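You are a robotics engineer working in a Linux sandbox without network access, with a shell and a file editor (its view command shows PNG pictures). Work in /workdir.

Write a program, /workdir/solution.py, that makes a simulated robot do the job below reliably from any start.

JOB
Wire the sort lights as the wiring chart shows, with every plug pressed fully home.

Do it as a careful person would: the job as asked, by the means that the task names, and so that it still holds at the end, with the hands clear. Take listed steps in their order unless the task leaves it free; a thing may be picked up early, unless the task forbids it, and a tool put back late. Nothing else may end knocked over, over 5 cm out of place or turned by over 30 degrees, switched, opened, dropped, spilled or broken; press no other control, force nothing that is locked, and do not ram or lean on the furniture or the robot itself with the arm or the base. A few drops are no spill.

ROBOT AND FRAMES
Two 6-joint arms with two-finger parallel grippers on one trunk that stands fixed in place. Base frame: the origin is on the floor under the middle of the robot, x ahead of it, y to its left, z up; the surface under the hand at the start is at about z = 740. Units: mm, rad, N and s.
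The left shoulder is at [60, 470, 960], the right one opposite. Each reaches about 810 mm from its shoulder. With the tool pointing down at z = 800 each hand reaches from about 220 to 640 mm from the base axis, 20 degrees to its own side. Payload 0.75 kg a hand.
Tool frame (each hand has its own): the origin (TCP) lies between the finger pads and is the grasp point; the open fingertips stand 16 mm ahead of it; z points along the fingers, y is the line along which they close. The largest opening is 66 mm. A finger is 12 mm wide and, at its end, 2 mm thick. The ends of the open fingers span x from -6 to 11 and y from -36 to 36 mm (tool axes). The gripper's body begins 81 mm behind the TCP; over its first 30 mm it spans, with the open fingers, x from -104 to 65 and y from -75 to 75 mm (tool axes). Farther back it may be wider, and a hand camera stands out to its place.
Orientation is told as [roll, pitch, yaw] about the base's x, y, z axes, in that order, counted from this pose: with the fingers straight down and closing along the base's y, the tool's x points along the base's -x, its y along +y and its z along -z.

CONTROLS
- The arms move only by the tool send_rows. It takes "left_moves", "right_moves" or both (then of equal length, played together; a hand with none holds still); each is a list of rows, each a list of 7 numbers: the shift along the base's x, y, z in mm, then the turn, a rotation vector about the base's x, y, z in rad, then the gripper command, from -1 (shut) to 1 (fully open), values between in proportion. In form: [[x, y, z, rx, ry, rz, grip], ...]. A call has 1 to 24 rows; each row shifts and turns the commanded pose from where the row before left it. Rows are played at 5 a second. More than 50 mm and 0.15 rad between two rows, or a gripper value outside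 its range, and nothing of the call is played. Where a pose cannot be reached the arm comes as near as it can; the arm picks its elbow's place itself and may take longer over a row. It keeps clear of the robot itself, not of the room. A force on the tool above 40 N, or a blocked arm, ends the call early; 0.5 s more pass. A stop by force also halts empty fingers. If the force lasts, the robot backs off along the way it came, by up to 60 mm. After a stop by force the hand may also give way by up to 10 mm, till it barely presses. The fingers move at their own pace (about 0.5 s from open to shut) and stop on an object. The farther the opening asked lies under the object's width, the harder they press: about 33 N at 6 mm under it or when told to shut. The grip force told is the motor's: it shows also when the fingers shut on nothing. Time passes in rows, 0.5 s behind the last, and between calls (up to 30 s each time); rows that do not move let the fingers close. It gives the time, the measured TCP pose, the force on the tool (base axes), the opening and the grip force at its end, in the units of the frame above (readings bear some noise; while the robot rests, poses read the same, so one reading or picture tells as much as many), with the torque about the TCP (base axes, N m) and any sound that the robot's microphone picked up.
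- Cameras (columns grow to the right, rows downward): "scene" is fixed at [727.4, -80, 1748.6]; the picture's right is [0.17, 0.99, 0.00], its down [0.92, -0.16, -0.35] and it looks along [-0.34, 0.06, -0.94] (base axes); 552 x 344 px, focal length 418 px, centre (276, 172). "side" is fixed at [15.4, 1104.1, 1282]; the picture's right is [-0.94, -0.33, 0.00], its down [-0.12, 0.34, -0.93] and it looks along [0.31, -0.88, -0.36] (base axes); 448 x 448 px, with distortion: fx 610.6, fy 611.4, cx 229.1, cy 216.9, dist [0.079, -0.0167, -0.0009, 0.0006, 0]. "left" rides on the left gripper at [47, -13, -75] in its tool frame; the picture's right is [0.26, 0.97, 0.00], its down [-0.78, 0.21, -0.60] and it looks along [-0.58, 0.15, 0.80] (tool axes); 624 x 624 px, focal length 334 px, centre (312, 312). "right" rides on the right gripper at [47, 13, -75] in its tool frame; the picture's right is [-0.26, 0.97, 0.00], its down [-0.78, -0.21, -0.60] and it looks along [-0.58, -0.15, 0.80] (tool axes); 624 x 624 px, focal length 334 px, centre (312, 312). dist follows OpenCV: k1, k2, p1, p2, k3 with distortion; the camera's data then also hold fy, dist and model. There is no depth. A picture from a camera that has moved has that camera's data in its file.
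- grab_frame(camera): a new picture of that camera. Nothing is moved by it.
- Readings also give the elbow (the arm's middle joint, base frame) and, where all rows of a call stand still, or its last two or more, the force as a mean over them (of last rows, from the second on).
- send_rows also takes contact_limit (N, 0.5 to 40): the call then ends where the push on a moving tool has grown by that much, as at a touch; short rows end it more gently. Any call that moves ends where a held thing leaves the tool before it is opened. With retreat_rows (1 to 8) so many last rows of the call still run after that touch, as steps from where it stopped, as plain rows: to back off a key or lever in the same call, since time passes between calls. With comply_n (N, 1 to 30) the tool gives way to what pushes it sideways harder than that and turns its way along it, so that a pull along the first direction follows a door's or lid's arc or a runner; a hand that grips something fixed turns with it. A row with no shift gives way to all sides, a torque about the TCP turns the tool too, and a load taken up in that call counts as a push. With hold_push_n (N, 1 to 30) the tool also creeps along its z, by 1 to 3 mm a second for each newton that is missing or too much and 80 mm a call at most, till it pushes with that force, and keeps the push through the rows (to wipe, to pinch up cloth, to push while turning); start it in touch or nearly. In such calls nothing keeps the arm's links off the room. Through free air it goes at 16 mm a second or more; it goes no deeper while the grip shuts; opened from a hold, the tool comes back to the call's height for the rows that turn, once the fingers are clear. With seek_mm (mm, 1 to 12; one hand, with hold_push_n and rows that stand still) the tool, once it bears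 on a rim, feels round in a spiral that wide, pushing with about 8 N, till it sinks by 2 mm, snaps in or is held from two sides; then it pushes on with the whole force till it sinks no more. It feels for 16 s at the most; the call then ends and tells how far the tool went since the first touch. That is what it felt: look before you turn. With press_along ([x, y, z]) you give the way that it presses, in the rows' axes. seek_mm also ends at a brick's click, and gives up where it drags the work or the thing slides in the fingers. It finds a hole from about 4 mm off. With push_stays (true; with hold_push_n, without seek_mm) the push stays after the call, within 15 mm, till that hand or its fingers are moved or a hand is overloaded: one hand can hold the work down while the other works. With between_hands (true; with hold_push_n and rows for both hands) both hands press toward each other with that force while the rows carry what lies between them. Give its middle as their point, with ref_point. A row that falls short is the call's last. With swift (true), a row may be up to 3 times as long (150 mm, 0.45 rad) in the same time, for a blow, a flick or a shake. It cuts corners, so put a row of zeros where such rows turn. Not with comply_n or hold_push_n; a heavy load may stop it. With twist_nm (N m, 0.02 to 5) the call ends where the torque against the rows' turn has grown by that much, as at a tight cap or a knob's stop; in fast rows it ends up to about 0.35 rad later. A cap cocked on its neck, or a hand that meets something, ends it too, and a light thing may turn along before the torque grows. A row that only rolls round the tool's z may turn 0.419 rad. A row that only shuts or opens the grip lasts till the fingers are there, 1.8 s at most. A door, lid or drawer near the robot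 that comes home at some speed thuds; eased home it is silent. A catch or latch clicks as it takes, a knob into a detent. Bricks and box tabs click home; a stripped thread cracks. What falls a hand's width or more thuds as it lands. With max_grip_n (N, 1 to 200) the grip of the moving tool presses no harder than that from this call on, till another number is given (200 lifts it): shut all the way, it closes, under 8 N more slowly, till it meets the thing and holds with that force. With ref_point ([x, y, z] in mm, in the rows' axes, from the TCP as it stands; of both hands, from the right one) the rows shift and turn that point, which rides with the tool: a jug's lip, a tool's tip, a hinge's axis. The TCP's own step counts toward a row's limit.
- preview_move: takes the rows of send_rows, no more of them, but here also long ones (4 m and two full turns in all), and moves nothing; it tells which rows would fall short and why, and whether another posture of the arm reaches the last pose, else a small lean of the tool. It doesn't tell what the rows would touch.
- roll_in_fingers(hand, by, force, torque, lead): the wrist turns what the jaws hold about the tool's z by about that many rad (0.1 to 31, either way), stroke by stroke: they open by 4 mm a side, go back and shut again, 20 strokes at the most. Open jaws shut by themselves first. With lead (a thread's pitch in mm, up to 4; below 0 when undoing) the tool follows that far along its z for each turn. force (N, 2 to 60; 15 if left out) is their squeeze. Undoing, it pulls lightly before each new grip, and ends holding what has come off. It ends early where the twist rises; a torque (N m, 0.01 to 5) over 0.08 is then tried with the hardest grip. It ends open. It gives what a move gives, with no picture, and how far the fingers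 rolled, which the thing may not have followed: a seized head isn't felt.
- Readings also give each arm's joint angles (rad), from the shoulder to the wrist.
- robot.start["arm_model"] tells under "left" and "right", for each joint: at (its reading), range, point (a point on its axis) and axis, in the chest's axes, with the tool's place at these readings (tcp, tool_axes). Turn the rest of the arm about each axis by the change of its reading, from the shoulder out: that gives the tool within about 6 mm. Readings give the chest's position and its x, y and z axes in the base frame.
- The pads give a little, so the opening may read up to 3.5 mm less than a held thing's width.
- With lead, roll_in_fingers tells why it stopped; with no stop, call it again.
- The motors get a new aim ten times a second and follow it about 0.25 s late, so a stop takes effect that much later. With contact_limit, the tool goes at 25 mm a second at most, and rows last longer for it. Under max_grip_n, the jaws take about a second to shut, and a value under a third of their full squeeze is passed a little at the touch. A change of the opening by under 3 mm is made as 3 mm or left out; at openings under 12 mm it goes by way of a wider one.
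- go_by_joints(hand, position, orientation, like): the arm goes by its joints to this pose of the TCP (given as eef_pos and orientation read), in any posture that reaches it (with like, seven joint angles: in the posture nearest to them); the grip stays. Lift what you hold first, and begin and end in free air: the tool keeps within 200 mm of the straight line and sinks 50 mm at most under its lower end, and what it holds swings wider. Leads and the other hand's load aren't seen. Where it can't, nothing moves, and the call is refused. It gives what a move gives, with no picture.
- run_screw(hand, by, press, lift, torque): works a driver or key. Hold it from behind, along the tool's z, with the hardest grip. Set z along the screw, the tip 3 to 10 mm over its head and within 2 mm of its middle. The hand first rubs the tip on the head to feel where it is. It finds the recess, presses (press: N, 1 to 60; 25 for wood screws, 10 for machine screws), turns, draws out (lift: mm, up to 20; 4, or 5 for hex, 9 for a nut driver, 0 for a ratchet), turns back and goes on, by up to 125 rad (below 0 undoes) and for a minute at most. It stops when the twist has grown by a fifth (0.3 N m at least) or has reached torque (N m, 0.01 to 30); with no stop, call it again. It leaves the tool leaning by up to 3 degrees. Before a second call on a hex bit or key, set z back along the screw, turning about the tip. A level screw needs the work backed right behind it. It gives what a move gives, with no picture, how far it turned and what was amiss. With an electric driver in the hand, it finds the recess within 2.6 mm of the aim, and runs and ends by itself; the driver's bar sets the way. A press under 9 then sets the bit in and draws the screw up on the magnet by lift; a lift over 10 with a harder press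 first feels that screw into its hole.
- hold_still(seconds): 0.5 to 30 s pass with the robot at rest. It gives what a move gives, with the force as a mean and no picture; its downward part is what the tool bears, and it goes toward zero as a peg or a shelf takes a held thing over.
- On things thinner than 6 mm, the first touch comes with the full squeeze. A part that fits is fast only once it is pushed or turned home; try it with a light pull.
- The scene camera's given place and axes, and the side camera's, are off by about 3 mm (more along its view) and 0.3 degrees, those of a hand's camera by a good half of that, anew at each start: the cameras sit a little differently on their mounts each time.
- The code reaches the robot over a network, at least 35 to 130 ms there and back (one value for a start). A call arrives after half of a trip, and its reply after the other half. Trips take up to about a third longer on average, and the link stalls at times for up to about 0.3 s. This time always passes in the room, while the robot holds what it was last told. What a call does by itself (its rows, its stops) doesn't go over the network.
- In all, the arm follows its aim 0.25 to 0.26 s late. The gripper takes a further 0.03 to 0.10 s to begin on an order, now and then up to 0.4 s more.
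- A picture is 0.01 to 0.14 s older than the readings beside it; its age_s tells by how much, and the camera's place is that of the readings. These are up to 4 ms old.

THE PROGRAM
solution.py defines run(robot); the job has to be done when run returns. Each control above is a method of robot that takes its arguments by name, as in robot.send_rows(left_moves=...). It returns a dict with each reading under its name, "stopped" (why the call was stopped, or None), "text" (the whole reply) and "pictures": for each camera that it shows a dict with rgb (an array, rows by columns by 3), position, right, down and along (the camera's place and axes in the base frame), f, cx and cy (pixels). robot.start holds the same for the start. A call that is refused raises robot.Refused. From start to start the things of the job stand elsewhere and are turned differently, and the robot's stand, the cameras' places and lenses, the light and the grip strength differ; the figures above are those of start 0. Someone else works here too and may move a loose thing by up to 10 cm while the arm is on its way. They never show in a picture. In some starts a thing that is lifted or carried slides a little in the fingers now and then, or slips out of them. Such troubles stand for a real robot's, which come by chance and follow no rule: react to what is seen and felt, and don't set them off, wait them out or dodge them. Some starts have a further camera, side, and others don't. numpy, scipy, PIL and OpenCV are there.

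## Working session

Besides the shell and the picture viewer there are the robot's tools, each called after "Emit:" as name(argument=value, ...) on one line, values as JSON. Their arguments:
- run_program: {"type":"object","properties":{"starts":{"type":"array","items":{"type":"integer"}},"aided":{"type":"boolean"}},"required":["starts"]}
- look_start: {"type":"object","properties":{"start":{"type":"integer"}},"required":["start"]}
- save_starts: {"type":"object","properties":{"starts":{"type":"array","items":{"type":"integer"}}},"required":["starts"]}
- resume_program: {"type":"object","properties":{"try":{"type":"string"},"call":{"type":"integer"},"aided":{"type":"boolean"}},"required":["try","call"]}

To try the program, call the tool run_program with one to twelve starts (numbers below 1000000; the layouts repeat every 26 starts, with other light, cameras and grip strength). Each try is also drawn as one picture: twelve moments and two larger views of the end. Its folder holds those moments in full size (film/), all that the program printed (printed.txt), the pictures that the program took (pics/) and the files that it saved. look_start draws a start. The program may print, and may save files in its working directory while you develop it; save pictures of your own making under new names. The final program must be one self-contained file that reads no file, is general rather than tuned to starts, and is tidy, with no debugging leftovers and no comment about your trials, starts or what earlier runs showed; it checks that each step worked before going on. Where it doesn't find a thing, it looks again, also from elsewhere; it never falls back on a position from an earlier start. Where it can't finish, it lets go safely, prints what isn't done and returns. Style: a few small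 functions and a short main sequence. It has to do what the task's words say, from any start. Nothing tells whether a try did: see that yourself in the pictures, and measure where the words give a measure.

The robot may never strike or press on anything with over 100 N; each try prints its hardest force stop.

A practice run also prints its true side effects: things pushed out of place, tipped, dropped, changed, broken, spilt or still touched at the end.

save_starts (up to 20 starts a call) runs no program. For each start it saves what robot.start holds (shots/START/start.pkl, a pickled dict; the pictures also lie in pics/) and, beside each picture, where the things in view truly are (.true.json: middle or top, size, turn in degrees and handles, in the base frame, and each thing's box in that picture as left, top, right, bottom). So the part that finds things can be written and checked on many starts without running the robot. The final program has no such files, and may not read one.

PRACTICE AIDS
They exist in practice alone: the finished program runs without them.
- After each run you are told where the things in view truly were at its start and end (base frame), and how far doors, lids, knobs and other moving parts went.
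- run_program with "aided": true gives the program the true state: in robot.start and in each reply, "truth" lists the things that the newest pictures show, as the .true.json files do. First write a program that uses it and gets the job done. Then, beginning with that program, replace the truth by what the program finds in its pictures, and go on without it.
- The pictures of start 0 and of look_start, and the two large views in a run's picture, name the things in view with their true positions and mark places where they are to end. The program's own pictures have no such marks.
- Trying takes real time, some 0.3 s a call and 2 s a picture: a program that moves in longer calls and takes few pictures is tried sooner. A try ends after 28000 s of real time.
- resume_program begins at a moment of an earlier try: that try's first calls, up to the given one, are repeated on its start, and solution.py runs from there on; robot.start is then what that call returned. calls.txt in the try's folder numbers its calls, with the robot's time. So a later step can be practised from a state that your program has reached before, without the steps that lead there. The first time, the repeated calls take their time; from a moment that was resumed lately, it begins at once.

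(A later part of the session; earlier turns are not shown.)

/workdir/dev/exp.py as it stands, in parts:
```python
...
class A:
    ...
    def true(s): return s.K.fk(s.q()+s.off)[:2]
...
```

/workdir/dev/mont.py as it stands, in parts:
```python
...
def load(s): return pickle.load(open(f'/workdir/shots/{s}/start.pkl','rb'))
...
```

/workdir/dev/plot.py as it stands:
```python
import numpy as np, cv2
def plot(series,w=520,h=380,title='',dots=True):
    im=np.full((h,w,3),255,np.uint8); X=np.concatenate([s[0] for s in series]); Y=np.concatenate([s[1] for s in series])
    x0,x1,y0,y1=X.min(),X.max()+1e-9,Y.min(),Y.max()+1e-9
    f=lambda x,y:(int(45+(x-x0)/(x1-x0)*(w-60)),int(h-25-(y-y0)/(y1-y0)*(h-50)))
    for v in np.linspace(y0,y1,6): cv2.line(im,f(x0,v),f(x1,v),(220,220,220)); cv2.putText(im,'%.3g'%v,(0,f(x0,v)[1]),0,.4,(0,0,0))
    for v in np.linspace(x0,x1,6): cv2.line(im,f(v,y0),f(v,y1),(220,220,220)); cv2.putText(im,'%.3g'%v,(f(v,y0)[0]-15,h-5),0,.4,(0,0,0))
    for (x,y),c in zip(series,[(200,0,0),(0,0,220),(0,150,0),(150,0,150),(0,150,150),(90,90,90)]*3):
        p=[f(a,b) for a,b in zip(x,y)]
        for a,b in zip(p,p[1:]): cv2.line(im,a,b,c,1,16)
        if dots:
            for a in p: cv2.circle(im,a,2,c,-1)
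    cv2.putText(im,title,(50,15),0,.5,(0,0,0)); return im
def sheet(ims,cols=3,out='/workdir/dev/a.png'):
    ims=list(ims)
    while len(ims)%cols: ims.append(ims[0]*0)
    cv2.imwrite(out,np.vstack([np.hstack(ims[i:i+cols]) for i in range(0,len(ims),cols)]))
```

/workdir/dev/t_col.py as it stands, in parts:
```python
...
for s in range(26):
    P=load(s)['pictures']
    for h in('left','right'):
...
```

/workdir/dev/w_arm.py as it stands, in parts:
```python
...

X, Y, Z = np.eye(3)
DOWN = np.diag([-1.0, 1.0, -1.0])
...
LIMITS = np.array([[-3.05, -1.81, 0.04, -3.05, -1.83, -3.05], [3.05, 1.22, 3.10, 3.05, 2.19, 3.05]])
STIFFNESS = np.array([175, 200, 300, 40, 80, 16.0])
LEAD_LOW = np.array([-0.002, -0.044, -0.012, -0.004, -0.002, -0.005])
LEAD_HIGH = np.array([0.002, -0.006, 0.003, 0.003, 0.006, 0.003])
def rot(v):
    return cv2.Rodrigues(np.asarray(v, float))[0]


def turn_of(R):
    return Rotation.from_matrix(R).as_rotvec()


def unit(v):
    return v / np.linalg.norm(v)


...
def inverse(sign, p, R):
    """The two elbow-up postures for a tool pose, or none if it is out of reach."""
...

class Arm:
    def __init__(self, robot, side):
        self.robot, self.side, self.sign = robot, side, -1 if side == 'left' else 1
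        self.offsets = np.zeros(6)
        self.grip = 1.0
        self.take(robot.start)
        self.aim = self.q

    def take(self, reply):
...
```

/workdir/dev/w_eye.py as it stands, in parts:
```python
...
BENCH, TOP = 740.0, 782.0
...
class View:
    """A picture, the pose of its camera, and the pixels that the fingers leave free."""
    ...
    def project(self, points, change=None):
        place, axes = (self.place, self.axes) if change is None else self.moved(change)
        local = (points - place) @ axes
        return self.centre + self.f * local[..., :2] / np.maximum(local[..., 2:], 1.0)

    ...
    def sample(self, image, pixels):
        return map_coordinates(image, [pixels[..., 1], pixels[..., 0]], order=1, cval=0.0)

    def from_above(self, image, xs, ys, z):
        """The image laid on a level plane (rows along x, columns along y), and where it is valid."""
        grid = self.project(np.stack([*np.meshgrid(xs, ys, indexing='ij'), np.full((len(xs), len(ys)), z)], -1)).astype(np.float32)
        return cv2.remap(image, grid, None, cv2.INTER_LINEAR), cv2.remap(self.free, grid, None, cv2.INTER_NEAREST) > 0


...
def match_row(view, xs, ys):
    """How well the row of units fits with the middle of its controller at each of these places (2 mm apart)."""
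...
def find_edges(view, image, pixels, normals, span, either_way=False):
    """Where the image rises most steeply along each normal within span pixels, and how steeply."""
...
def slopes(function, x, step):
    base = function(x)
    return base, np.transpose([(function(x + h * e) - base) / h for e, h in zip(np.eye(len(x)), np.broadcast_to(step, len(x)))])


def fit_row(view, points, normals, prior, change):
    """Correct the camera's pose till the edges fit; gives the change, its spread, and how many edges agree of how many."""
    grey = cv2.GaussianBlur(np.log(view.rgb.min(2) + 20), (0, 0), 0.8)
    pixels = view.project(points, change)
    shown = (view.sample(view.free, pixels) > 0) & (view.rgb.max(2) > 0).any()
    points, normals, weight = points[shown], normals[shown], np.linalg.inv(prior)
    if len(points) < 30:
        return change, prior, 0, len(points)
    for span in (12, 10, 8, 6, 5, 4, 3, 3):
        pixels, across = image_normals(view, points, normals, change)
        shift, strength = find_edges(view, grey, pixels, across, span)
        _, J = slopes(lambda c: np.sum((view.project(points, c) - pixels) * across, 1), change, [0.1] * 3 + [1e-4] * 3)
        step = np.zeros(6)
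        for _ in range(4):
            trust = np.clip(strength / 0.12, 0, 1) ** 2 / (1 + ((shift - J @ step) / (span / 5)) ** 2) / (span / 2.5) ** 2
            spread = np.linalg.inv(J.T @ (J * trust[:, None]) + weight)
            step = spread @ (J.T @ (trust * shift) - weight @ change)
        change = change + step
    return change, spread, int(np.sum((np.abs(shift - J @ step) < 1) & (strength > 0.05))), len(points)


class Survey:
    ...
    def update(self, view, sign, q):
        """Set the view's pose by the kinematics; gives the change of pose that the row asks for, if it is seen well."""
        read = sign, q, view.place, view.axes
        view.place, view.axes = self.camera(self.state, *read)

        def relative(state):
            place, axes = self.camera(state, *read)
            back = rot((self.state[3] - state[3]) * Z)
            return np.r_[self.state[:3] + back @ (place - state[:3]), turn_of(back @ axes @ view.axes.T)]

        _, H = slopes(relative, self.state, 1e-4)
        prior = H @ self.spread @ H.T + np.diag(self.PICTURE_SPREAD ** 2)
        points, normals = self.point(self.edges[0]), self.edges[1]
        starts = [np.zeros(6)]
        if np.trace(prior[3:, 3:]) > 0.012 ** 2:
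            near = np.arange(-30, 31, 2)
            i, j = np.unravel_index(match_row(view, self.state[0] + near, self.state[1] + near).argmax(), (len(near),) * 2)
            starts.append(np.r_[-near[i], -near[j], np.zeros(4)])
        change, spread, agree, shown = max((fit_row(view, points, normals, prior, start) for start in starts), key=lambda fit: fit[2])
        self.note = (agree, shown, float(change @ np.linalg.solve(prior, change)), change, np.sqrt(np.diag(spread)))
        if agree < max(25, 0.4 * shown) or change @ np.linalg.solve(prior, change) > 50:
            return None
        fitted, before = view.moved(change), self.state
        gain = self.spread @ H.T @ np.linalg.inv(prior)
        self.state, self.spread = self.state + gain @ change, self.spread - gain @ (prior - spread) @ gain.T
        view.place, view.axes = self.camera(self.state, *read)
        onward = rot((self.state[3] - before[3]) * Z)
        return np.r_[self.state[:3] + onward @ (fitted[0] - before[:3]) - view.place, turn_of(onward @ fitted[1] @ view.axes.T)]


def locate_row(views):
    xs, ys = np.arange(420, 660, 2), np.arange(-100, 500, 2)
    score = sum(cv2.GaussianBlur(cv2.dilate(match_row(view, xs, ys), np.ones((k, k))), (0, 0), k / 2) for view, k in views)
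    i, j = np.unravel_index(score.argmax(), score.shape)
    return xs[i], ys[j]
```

View /workdir/dev/a.png

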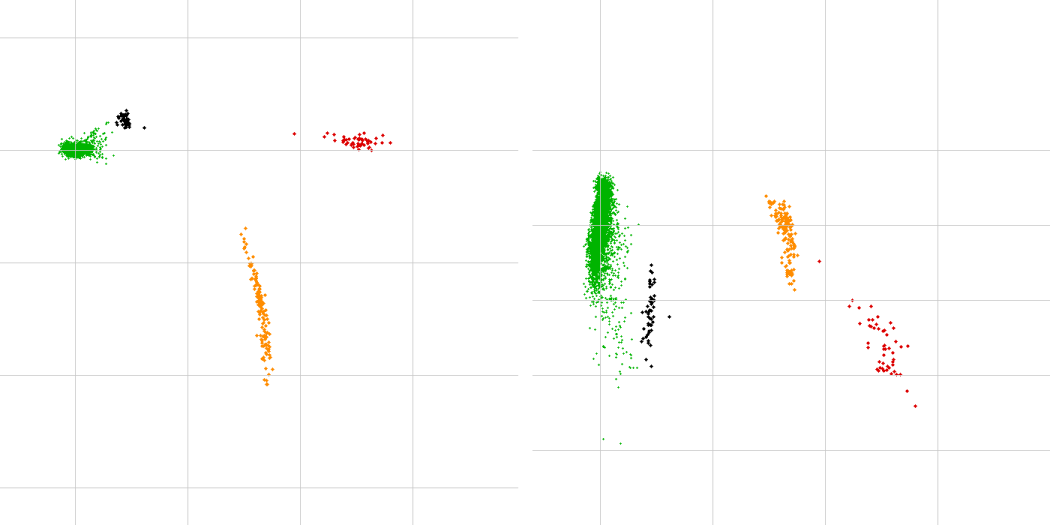

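```bash
cd /workdir/dev; python3 - <<'E'
s=open('w_arm.py').read()
a=s.index('class Arm:')
s=s[:a]+'''class Trouble(Exception):
    """A step did not work, and has to be made anew."""


class Arm:
    """An arm that is moved in true coordinates; its soft joints are led by what their friction and weight take."""

    def __init__(self, robot, side):
        self.robot, self.side, self.sign = robot, side, -1 if side == 'left' else 1
        self.offsets, self.shift = np.zeros(6), np.zeros(3)
        self.grip, self.aim = 1.0, None
        self.take(robot.start)

    def take(self, reply):
        self.reply = reply
        self.q = np.delete(reply[self.side + '_joint angles'], 2)
        self.opening = reply[self.side + '_opening']

    def forward(self, q):
        p, R, J = forward(self.sign, q + self.offsets)
        return p + self.shift, R, J

    def pose(self):
        p, R, _ = self.forward(self.q)
        return p + self.reply[self.side + '_eef_pos'] - forward(self.sign, self.q)[0], R

    def postures(self, p, R):
        found = [q - self.offsets for q in inverse(self.sign, p - self.shift, R)]
        return [q for q in found if np.all((q > LIMITS[0] + 0.04) & (q < LIMITS[1] - 0.04))]

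    def solve(self, p, R, near):
        found = self.postures(p, R)
        return min(found, key=lambda q: np.abs(q - near).sum()) if found else None

    def straight(self, q, p, R, step=25.0):
        """Postures along a straight line from posture q to a pose; None if the wrist would have to flip."""
        a, A, _ = self.forward(q)
        shift, turn, path = p - a, turn_of(R @ A.T), [q]
        count = int(max(np.linalg.norm(shift) / step, np.linalg.norm(turn) / 0.1)) + 1
        for t in np.arange(1, count + 1) / count:
            path.append(self.solve(a + t * shift, rot(t * turn) @ A, path[-1]))
            if path[-1] is None or np.abs(path[-1] - path[-2]).max() > 0.6:
                return None
        return path[1:]

    def swing(self, q, goal, hump=0.0):
        """Postures that turn the wrist's joints evenly while the tool goes straight, or over a hump, to the goal."""
        a, b, path = self.forward(q)[0], self.forward(goal)[0], []
        count = int(max(np.linalg.norm(b - a) / 28, np.abs(goal - q).max() / 0.13)) + 1
        for t in np.arange(1, count + 1) / count:
            between = q + t * (goal - q)
            for _ in range(3):
                p, _, J = self.forward(between)
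                between[:3] += np.linalg.solve(J[:3, :3].T @ J[:3, :3] + 3000 * np.eye(3), J[:3, :3].T @ (a + t * (b - a) + hump * np.sin(np.pi * t) * Z - p))
                between[2] = max(between[2], 0.5)
            path.append(between)
        return path[:-1] + [goal]

    def jump(self, q):
        aim = q + np.where(q > self.q, LEAD_HIGH, LEAD_LOW)
        p, R, _ = forward(self.sign, aim)
        self.aim = None
        try:
            self.take(self.robot.go_by_joints(hand=self.side, position=p.tolist(), like=np.insert(aim, 2, 0).tolist(),
                                              orientation=Rotation.from_matrix(R @ DOWN).as_euler('xyz').tolist()))
        except self.robot.Refused as refusal:
            raise Trouble(str(refusal))
        LOG('jump', self.side, self.forward(q)[0], q, self.q - q, self.reply['time_s'])  # DEV
        if self.reply['stopped']:
            raise Trouble(self.reply['stopped'])
        self.aim = aim

    def send(self, rows):
        self.take(self.robot.send_rows(**{self.side + '_moves': [[*map(float, row), self.grip] for row in rows]}))
        if self.reply['stopped']:
            self.aim = None
            raise Trouble(self.reply['stopped'])

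    def play(self, aims):
        poses, rows = [forward(self.sign, q) for q in [self.aim, *aims]], []
        for (a, A, _), (b, B, _) in zip(poses, poses[1:]):
            row = np.r_[b - a, turn_of(B @ A.T)]
            parts = int(max(np.linalg.norm(row[:3]) / 49, np.linalg.norm(row[3:]) / 0.148)) + 1
            rows += [row / parts] * parts
        for i in range(0, len(rows), 24):
            self.send(rows[i:i + 24])
        self.aim = aims[-1]

    def follow(self, path):
        aims, lead = [], np.clip(self.aim - self.q, LEAD_LOW, LEAD_HIGH)
        for a, b in zip([self.q, *path], path):
            lead = np.where(b - a > 2e-4, LEAD_HIGH, np.where(b - a < -2e-4, LEAD_LOW, lead))
            aims.append(b + lead)
        self.play(aims)
        LOG('follow', self.side, len(path), self.forward(path[-1])[0], path[-1], self.q - path[-1], self.reply['time_s'])  # DEV

    def travel(self, path):
        """Go along a path in free air; by the joints, piece by piece, where the wrist is nearly straight."""
        bends = np.array([self.q, *path])[:, 4]
        if self.aim is not None and (bends.min() > 0.25 or bends.max() < -0.25):
            self.follow(path)
        else:
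            for piece in np.array_split(np.array(path), len(path) // 7 + 1):
                self.jump(piece[-1])
        if np.abs(self.q - path[-1]).max() > 0.25:
            self.jump(path[-1])

    def line(self, p, R, step=20.0):
        path = self.straight(self.q, p, R, step)
        if path is None:
            raise Trouble('no straight way')
        self.follow(path)

    def set_opening(self, opening):
        self.grip = max(opening / 33.0 - 1.0, -1.0)
        self.send([np.zeros(6)])

    def nudge(self, point, goal, R):
        """One small correction that brings a point (in tool axes) to the goal; only joints with a real need are stirred."""
        a, A = self.pose()
        J, weight = self.forward(self.q)[2], np.array([1, 1, 0.5, 60, 60, 60])
        J[:3] += np.cross(J[3:].T, A @ point).T
        J, error = J * weight[:, None], np.r_[goal - a - A @ point, turn_of(R @ A.T)] * weight
        need, lead = np.linalg.solve(J.T @ J + 300 * np.eye(6), J.T @ error), self.aim - self.q
        edge = np.where(need > 0, np.clip(lead, LEAD_HIGH - 0.002, LEAD_HIGH + 0.012), np.clip(lead, LEAD_LOW - 0.012, LEAD_LOW + 0.002))
        self.play([np.where(np.abs(need) > [0.0007, 0.002, 0.002, 0.003, 0.002, 0.004], self.q + need + edge, self.aim + 0.5 * need)])

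    def settle(self, point, goal, R, within, tries=8):
        for _ in range(tries):
            a, A = self.pose()
            error = a + A @ point - goal
            LOG('  settle', error)  # DEV
            if np.linalg.norm(error[:2]) < within and error[2] < 1.5:
                return
            self.nudge(point, goal + np.clip(error[2], -2, 0) * Z, R)

    def push(self, point, force):
        """Aim the joints so that the hand bears straight down with this force at a point (in tool axes)."""
        _, R, J = self.forward(self.q)
        way = np.linalg.lstsq(J, np.r_[-Z, 0 * Z], rcond=1e-4)[0] * (force > 0)
        edge = (LEAD_LOW + LEAD_HIGH) / 2 + (LEAD_HIGH - LEAD_LOW) / 2 * np.tanh(way / 5e-4)
        aim = self.q + edge + J.T @ np.r_[-force * Z, np.cross(R @ point, -force * Z)] / 1000 / STIFFNESS
        self.play([(self.aim + aim) / 2, aim])
'''
s=s.replace("X, Y, Z = np.eye(3)","from devlog import *  # DEV\nX, Y, Z = np.eye(3)")
open('w_arm.py','w').write(s)
s=open('w_eye.py').read()
s=s.replace("(view.sample(view.free, pixels) > 0) & (view.rgb.max(2) > 0).any()","view.sample(view.free, pixels) > 0")
s=s.replace("self.note = (agree, shown, float(change @ np.linalg.solve(prior, change)), change, np.sqrt(np.diag(spread)))","LOG('  row', agree, shown, float(change @ np.linalg.solve(prior, change)), change[:3], np.degrees(change[3:]))  # DEV")
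s=s[:s.index('def locate_row')]+'''def locate_row(pictures):
    """The middle of the controller, from the fixed camera and, less sharply, from the hands' cameras."""
    xs, ys, score = np.arange(420, 660, 2), np.arange(-100, 500, 2), 0
    for name, side, blur in (('scene', None, 3), ('left', 'left', 9), ('right', 'right', 9)):
        score = score + cv2.GaussianBlur(cv2.dilate(match_row(View(pictures[name], side), xs, ys), np.ones((blur, blur))), (0, 0), blur / 2)
    i, j = np.unravel_index(score.argmax(), score.shape)
    return xs[i], ys[j]
'''
open('w_eye.py','w').write(s)
E
cat > devlog.py <<'E'
import numpy as np, pickle, copy, os
_f=[None]; _n=[0]
def fmt(a):
    if isinstance(a,np.ndarray): return '['+' '.join(('%.3f' if np.abs(a).max()<.3 else '%.2f' if np.abs(a).max()<5 else '%.1f')%v for v in a.ravel())+']'
    if isinstance(a,(float,np.floating)): return '%.2f'%a
    return str(a)
def LOG(*a):
    if os.environ.get('OFFLINE'):
        if os.environ['OFFLINE']=='v': print(*map(fmt,a))
        return
    if _f[0] is None: _f[0]=open('log.txt','w')
    print(*map(fmt,a),file=_f[0],flush=True)
def KEEP(tag,view,**kw):
    if os.environ.get('OFFLINE'): return
    import cv2
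    _n[0]+=1; os.makedirs('keep',exist_ok=True); d={k:v for k,v in view.__dict__.items() if k not in('rgb','free','masks','log')}
    d['png']=cv2.imencode('.png',view.rgb.astype(np.uint8))[1]; d['freepng']=cv2.imencode('.png',view.free)[1]
    kw={k:(dict(v.__dict__) if hasattr(v,'kind') else [dict(u.__dict__) for u in v] if isinstance(v,list) else v) for k,v in kw.items()}
    pickle.dump((tag,d,kw),open('keep/%03d_%s.pkl'%(_n[0],tag),'wb')); LOG('KEEP',_n[0],tag)
E
cat > w_plug.py <<'E'
from w_eye import *

BODY = {'link': (28.0, 17.0, 14.0), 'scanner': (30.0, 18.0, 13.0), 'power': (30.0, 13.0, 13.0)}
SHELL = {'link': (13.0, 11.7, 8.0), 'scanner': (9.0, 12.0, 4.5), 'power': (10.0, 5.5, 5.5)}
CORNERS = np.array([(a, b, c) for a in (-1, 1) for b in (-1, 1) for c in (-1, 1)], float)


class Plug:
    """The middle of a plug body's front face, and its axes: toward the tip, along its width, along its thickness."""

    def __init__(self, kind, place, axes, score=0.0):
        self.kind, self.place, self.axes, self.score = kind, place, axes, score

    def at(self, local):
        return self.place + local @ self.axes.T

    def moved(self, change):
        pivot = -BODY[self.kind][0] / 2 * X
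        axes = self.axes @ rot(change[3:6])
        return Plug(self.kind, self.at(pivot + change[:3]) - axes @ pivot, axes, self.score)

    def carried(self, p, R):
        return Plug(self.kind, p + R @ self.place, R @ self.axes, self.score)

    def middle(self):
        return self.at(-BODY[self.kind][0] / 2 * X)

    def tip(self):
        return self.at(SHELL[self.kind][0] * X)

    def lowest(self):
        body, shell = np.array(BODY[self.kind]), np.array(SHELL[self.kind])
        return min(self.at((CORNERS - X) * body / 2 - 1.5 * CORNERS)[:, 2].min() - 1.5, self.at((CORNERS + X) * shell / 2 - CORNERS)[:, 2].min() - 1)


def ramp(value, low, high):
    return np.clip((value - low) / (high - low), 0, 1)


def bench_colour(view):
    logs = np.log(view.rgb[view.free > 0] + 6)
    return np.median(logs[(logs[:, 1] - logs[:, 0] > 0.12) & (logs[:, 1] > logs[:, 2] - 0.05)], 0)


def lead_mask(view, kind):
    """How much each pixel looks like a lead of this kind; colours are taken against the bench's green."""
    red, green, blue = (np.log(cv2.GaussianBlur(view.rgb, (0, 0), 0.8) + 6) - view.bench).transpose(2, 0, 1)
    warm, cold = red - green - 0.23, blue - green - 0.12
    orange = ramp(-cold / np.maximum(warm, 0.05), 0.35, 0.65)
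    if kind == 'link':
        mask = ramp(warm, 0.08, 0.32) * orange
    elif kind == 'power':
        mask = ramp(warm, 0.2, 0.55) * (1 - orange)
    else:
        mask = ramp(warm + 0.6 * cold, -0.2, -0.08) * ramp(warm, 0.25, 0.1) * ramp(green, 0.05, -0.2)
    return (mask * view.free).astype(np.float32)


def spot_plugs(view, kind, xs, ys, z=BENCH + 9):
    """Plugs that lie about level: a body of the lead's colour with a cord behind it, and nothing such beside or before it."""
    mask, valid = view.from_above(lead_mask(view, kind), xs, ys, z)
    length, width, _ = BODY[kind]
    a, b = np.meshgrid(*[np.arange(-22, 23) * (xs[1] - xs[0])] * 2, indexing='ij')
    angles, scores = np.radians(np.arange(0, 360, 10)), []
    for angle in angles:
        along, aside = a * np.cos(angle) + b * np.sin(angle), np.abs(b * np.cos(angle) - a * np.sin(angle))
        parts = ((1.0, (np.abs(along) < length / 2 - 1) & (aside < width / 2 - 1)),
                 (-0.7, (np.abs(along) < length / 2) & (aside > width / 2 + 3) & (aside < width / 2 + 9)),
                 (-0.35, (along > length / 2 + 3) & (along < length / 2 + 13) & (aside < 4)),
                 (-0.35, (along < -length / 2 - 4) & (along > -length / 2 - 12) & (aside > 6) & (aside < 11)),
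                 (0.35, (along < -length / 2 - 2) & (along > -length / 2 - 18) & (aside < 2.5)))
        scores.append(cv2.filter2D(mask, -1, sum(k * part / part.sum() for k, part in parts).astype(np.float32)))
    best = np.max(scores, 0) * cv2.erode(valid.astype(np.uint8), np.ones((19, 19)))
    found = []
    while best.max() > 0.72 and len(found) < 12:
        i, j = np.unravel_index(best.argmax(), best.shape)
        axes = rot(angles[np.argmax([score[i, j] for score in scores])] * Z)
        found.append(Plug(kind, np.array([xs[i], ys[j], z]) + axes[:, 0] * length / 2, axes, float(best[i, j])))
        best[np.hypot(*np.meshgrid(xs - xs[i], ys - ys[j], indexing='ij')) < 17] = 0
    return found


def box_outline(view, plug, corners, radius):
    """Points (in the plug's axes) on the outline of a box with rounded edges, with their normals in the picture."""
    pixels = view.project(plug.at(corners))
    hull = cv2.convexHull(pixels.astype(np.float32), returnPoints=False).ravel()
    found = []
    for i, j in zip(hull, np.roll(hull, 1)):
        along = pixels[j] - pixels[i]
        if np.linalg.norm(along) > 5:
            normal = unit(along[::-1] * [-1, 1])
            normal *= np.sign(normal @ (pixels[i] - pixels.mean(0)))
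            found += [(corners[i] + t * (corners[j] - corners[i]), normal, radius) for t in np.linspace(0.06, 0.94, int(np.clip(np.linalg.norm(along) / 4, 3, 14)))]
    return found, pixels[hull].astype(np.float32)


def outline(view, plug):
    """Outline points, normals and radii of body, cord and shell, and which of them belong to the shell."""
    body, shell = np.array(BODY[plug.kind]), np.array(SHELL[plug.kind])
    found, hull = box_outline(view, plug, (CORNERS - X) * body / 2 - 1.6 * CORNERS, 1.6)
    ends = view.project(plug.at(np.array([0 * X, -body[0] * X])))
    normal = unit((ends[1] - ends[0])[::-1] * [-1, 1] + 1e-6)
    others = [(-(body[0] + back) * X, k * normal, radius) for back, radius in ((4, 3.2), (6, 2.9), (11, 2.2), (14, 2.2), (17, 2.2)) for k in (1, -1)]
    if plug.kind == 'power':
        metal = [(ahead * X, k * normal, shell[1] / 2) for ahead in np.linspace(2, 8, 5) for k in (1, -1)]
    else:
        metal = box_outline(view, plug, (CORNERS + X) * (shell - 1.5 * X) / 2 - 0.2 * CORNERS, 0.2)[0]
        metal = [part for part in metal if abs(part[1] @ normal) > 0.7]
    scale = view.f / np.linalg.norm(plug.place - view.place)
    others, metal = ([part for part in group if cv2.pointPolygonTest(hull, view.project(plug.at(part[0])).tolist(), True) < -1.6 * scale - 2] for group in (others, metal))
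    points, normals, radii = map(np.array, zip(*found, *others, *metal))
    return points, normals, radii, np.arange(len(points)) >= len(found) + len(others)


def fit_plug(views, start, doubts):
    """Fit a plug's outline to its pictures. doubts(plug) gives what is known besides, in standard deviations."""
    layers = [(-cv2.GaussianBlur(lead_mask(view, start.kind), (0, 0), 0.7), cv2.GaussianBlur(np.sqrt(view.rgb), (0, 0), 0.7)) for view in views]
    scales = [view.f / np.linalg.norm(start.place - view.place) for view in views]
    x = np.zeros(6 + 2 * len(views))
    for span in (5.0, 4.0, 3.0, 2.0, 1.4, 0.0, 0.0):
        outlines = [outline(view, start.moved(x)) for view in views]

        def edge(x, i):
            points, normals, radii, _ = outlines[i]
            points = start.moved(x).at(points)
            return views[i].project(points) + normals * (radii * views[i].f / np.linalg.norm(points - views[i].place, axis=1))[:, None] + x[6 + 2 * i:8 + 2 * i]

        targets, trusts, widths = [], [], []
        for i, (view, (mask, colour), scale, (_, normals, _, metal)) in enumerate(zip(views, layers, scales, outlines)):
            shift, strength = find_edges(view, mask, edge(x, i), normals, max(round(span * scale), 3))
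            trust = np.clip(strength / 0.15, 0, 1) ** 2 * ~metal
            if not span:
                shift, strength = find_edges(view, colour, edge(x, i), normals, 2.5, True)
                trust = np.clip(strength / 0.5, 0, 1) ** 2
            targets.append(edge(x, i) + shift[:, None] * normals)
            trusts.append(trust)
            widths.append(np.full(len(shift), max(span * scale / 3, 0.6)))
        trust, width = np.concatenate(trusts), np.concatenate(widths)

        def misfit(x):
            sways = [x[6 + 2 * i:8 + 2 * i] / (scale * (1.5 if i < len(views) - 1 else 0.01)) for i, scale in enumerate(scales)]
            return np.concatenate([np.sum((edge(x, i) - targets[i]) * outlines[i][1], 1) for i in range(len(views))] + [doubts(start.moved(x))] + sways)

        miss, J = slopes(misfit, x, 1e-3)
        step = np.zeros(len(x))
        for _ in range(4):
            left = (miss + J @ step)[:len(trust)]
            weight = np.r_[trust / (1 + (left / width) ** 2) / (1.5 * width) ** 2, np.ones(len(miss) - len(trust))]
            step = -np.linalg.solve(J.T @ (J * weight[:, None]) + np.diag(np.r_[[0.01] * 3, [10] * 3, np.zeros(len(x) - 6)]), J.T @ (weight * miss))
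        x = x + step
    plug = start.moved(x)
    plug.score = float(np.mean(np.sqrt(trust) * np.exp(-(left / 0.9) ** 2))) - 0.003 * float(np.sum(np.square(doubts(plug))))
    return plug


def fit_lying(views, seen):
    """The full pose of a plug that rests on the bench, tried from several tilts and rolls."""
    def doubts(plug):
        return [(plug.lowest() - BENCH) / 2.0, plug.axes[2, 0] / 0.3, plug.axes[2, 1] / 0.5]

    level = rot(np.arctan2(seen.axes[1, 0], seen.axes[0, 0]) * Z)
    sight, fits = unit(seen.middle() - views[0].place), []
    for pitch, roll in ((0, 0), (20, 0), (10, 35), (10, -35), (5, 90)):
        start = Plug(seen.kind, 0 * X, level @ rot(np.radians(pitch) * Y) @ rot(np.radians(roll) * X))
        start.place = seen.middle() - start.middle()
        start.place = start.place + sight * (BENCH - start.lowest()) / sight[2]
        fits.append(fit_plug(views, start, doubts))
        LOG('  lying', pitch, roll, fits[-1].score, fits[-1].middle(), describe(fits[-1]))  # DEV
        if fits[0].score > 0.7 and np.abs(fits[0].axes[2, :2]).max() < 0.1:
            break
    return max(fits, key=lambda plug: plug.score)


def fit_near(view, expected, spread, starts):
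    """The pose of a plug that is expected here; spread is in its own axes, starts are changes to try from."""
    def doubts(plug):
        return np.r_[(plug.middle() - expected.middle()) @ expected.axes, turn_of(expected.axes.T @ plug.axes)] / spread

    return max((fit_plug([view], expected.moved(np.array(start, float)), doubts) for start in starts), key=lambda plug: plug.score)


def describe(plug):  # DEV
    return np.degrees([np.arctan2(plug.axes[1, 0], plug.axes[0, 0]), -np.arcsin(plug.axes[2, 0]), np.arctan2(plug.axes[2, 1], plug.axes[2, 2])])  # DEV
E
cat > t_spot.py <<'E'
import os; os.environ['OFFLINE']='1'
from w_plug import *; from mont import load; import json,time,glob
from plot import sheet
ims=[]
for s in range(26):
    P=load(s)['pictures']; T={}
    for f in glob.glob(f'../shots/{s}/pics/*.true.json'):
        for t in json.load(open(f))['things']:
            if t['name'].endswith('plug'): T[tuple(t['centre'])]=t
    x,y=locate_row(P); out=[]; t0=time.time()
    for h in('left','right'):
        v=View(P[h],h); v.bench=bench_colour(v); im=P[h]['rgb'][:,:,::-1].copy()
        for k in BODY:
            for p in spot_plugs(v,k,np.arange(x-320,x-20,1.5),v.place[1]+np.arange(-280,280,1.5)):
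                a,b=v.project(np.array([p.middle(),p.tip()])); cv2.arrowedLine(im,tuple(map(int,a)),tuple(map(int,b)),(255,255,0),2,tipLength=.3); cv2.putText(im,'%s%.0f'%(k[0],p.score*100),tuple(map(int,b+[3,12])),0,.55,(0,255,255),2)
        if s in(3,4,6,7,9,12,13,14,22,19) and h==('left' if s%2 else 'right'): ims.append(cv2.resize(im[:380],None,fx=.75,fy=.75,interpolation=cv2.INTER_AREA))
    if s==0: print(time.time()-t0)
sheet(ims,4)
E
python3 t_spot.py
```

```text
0.7199816703796387
```

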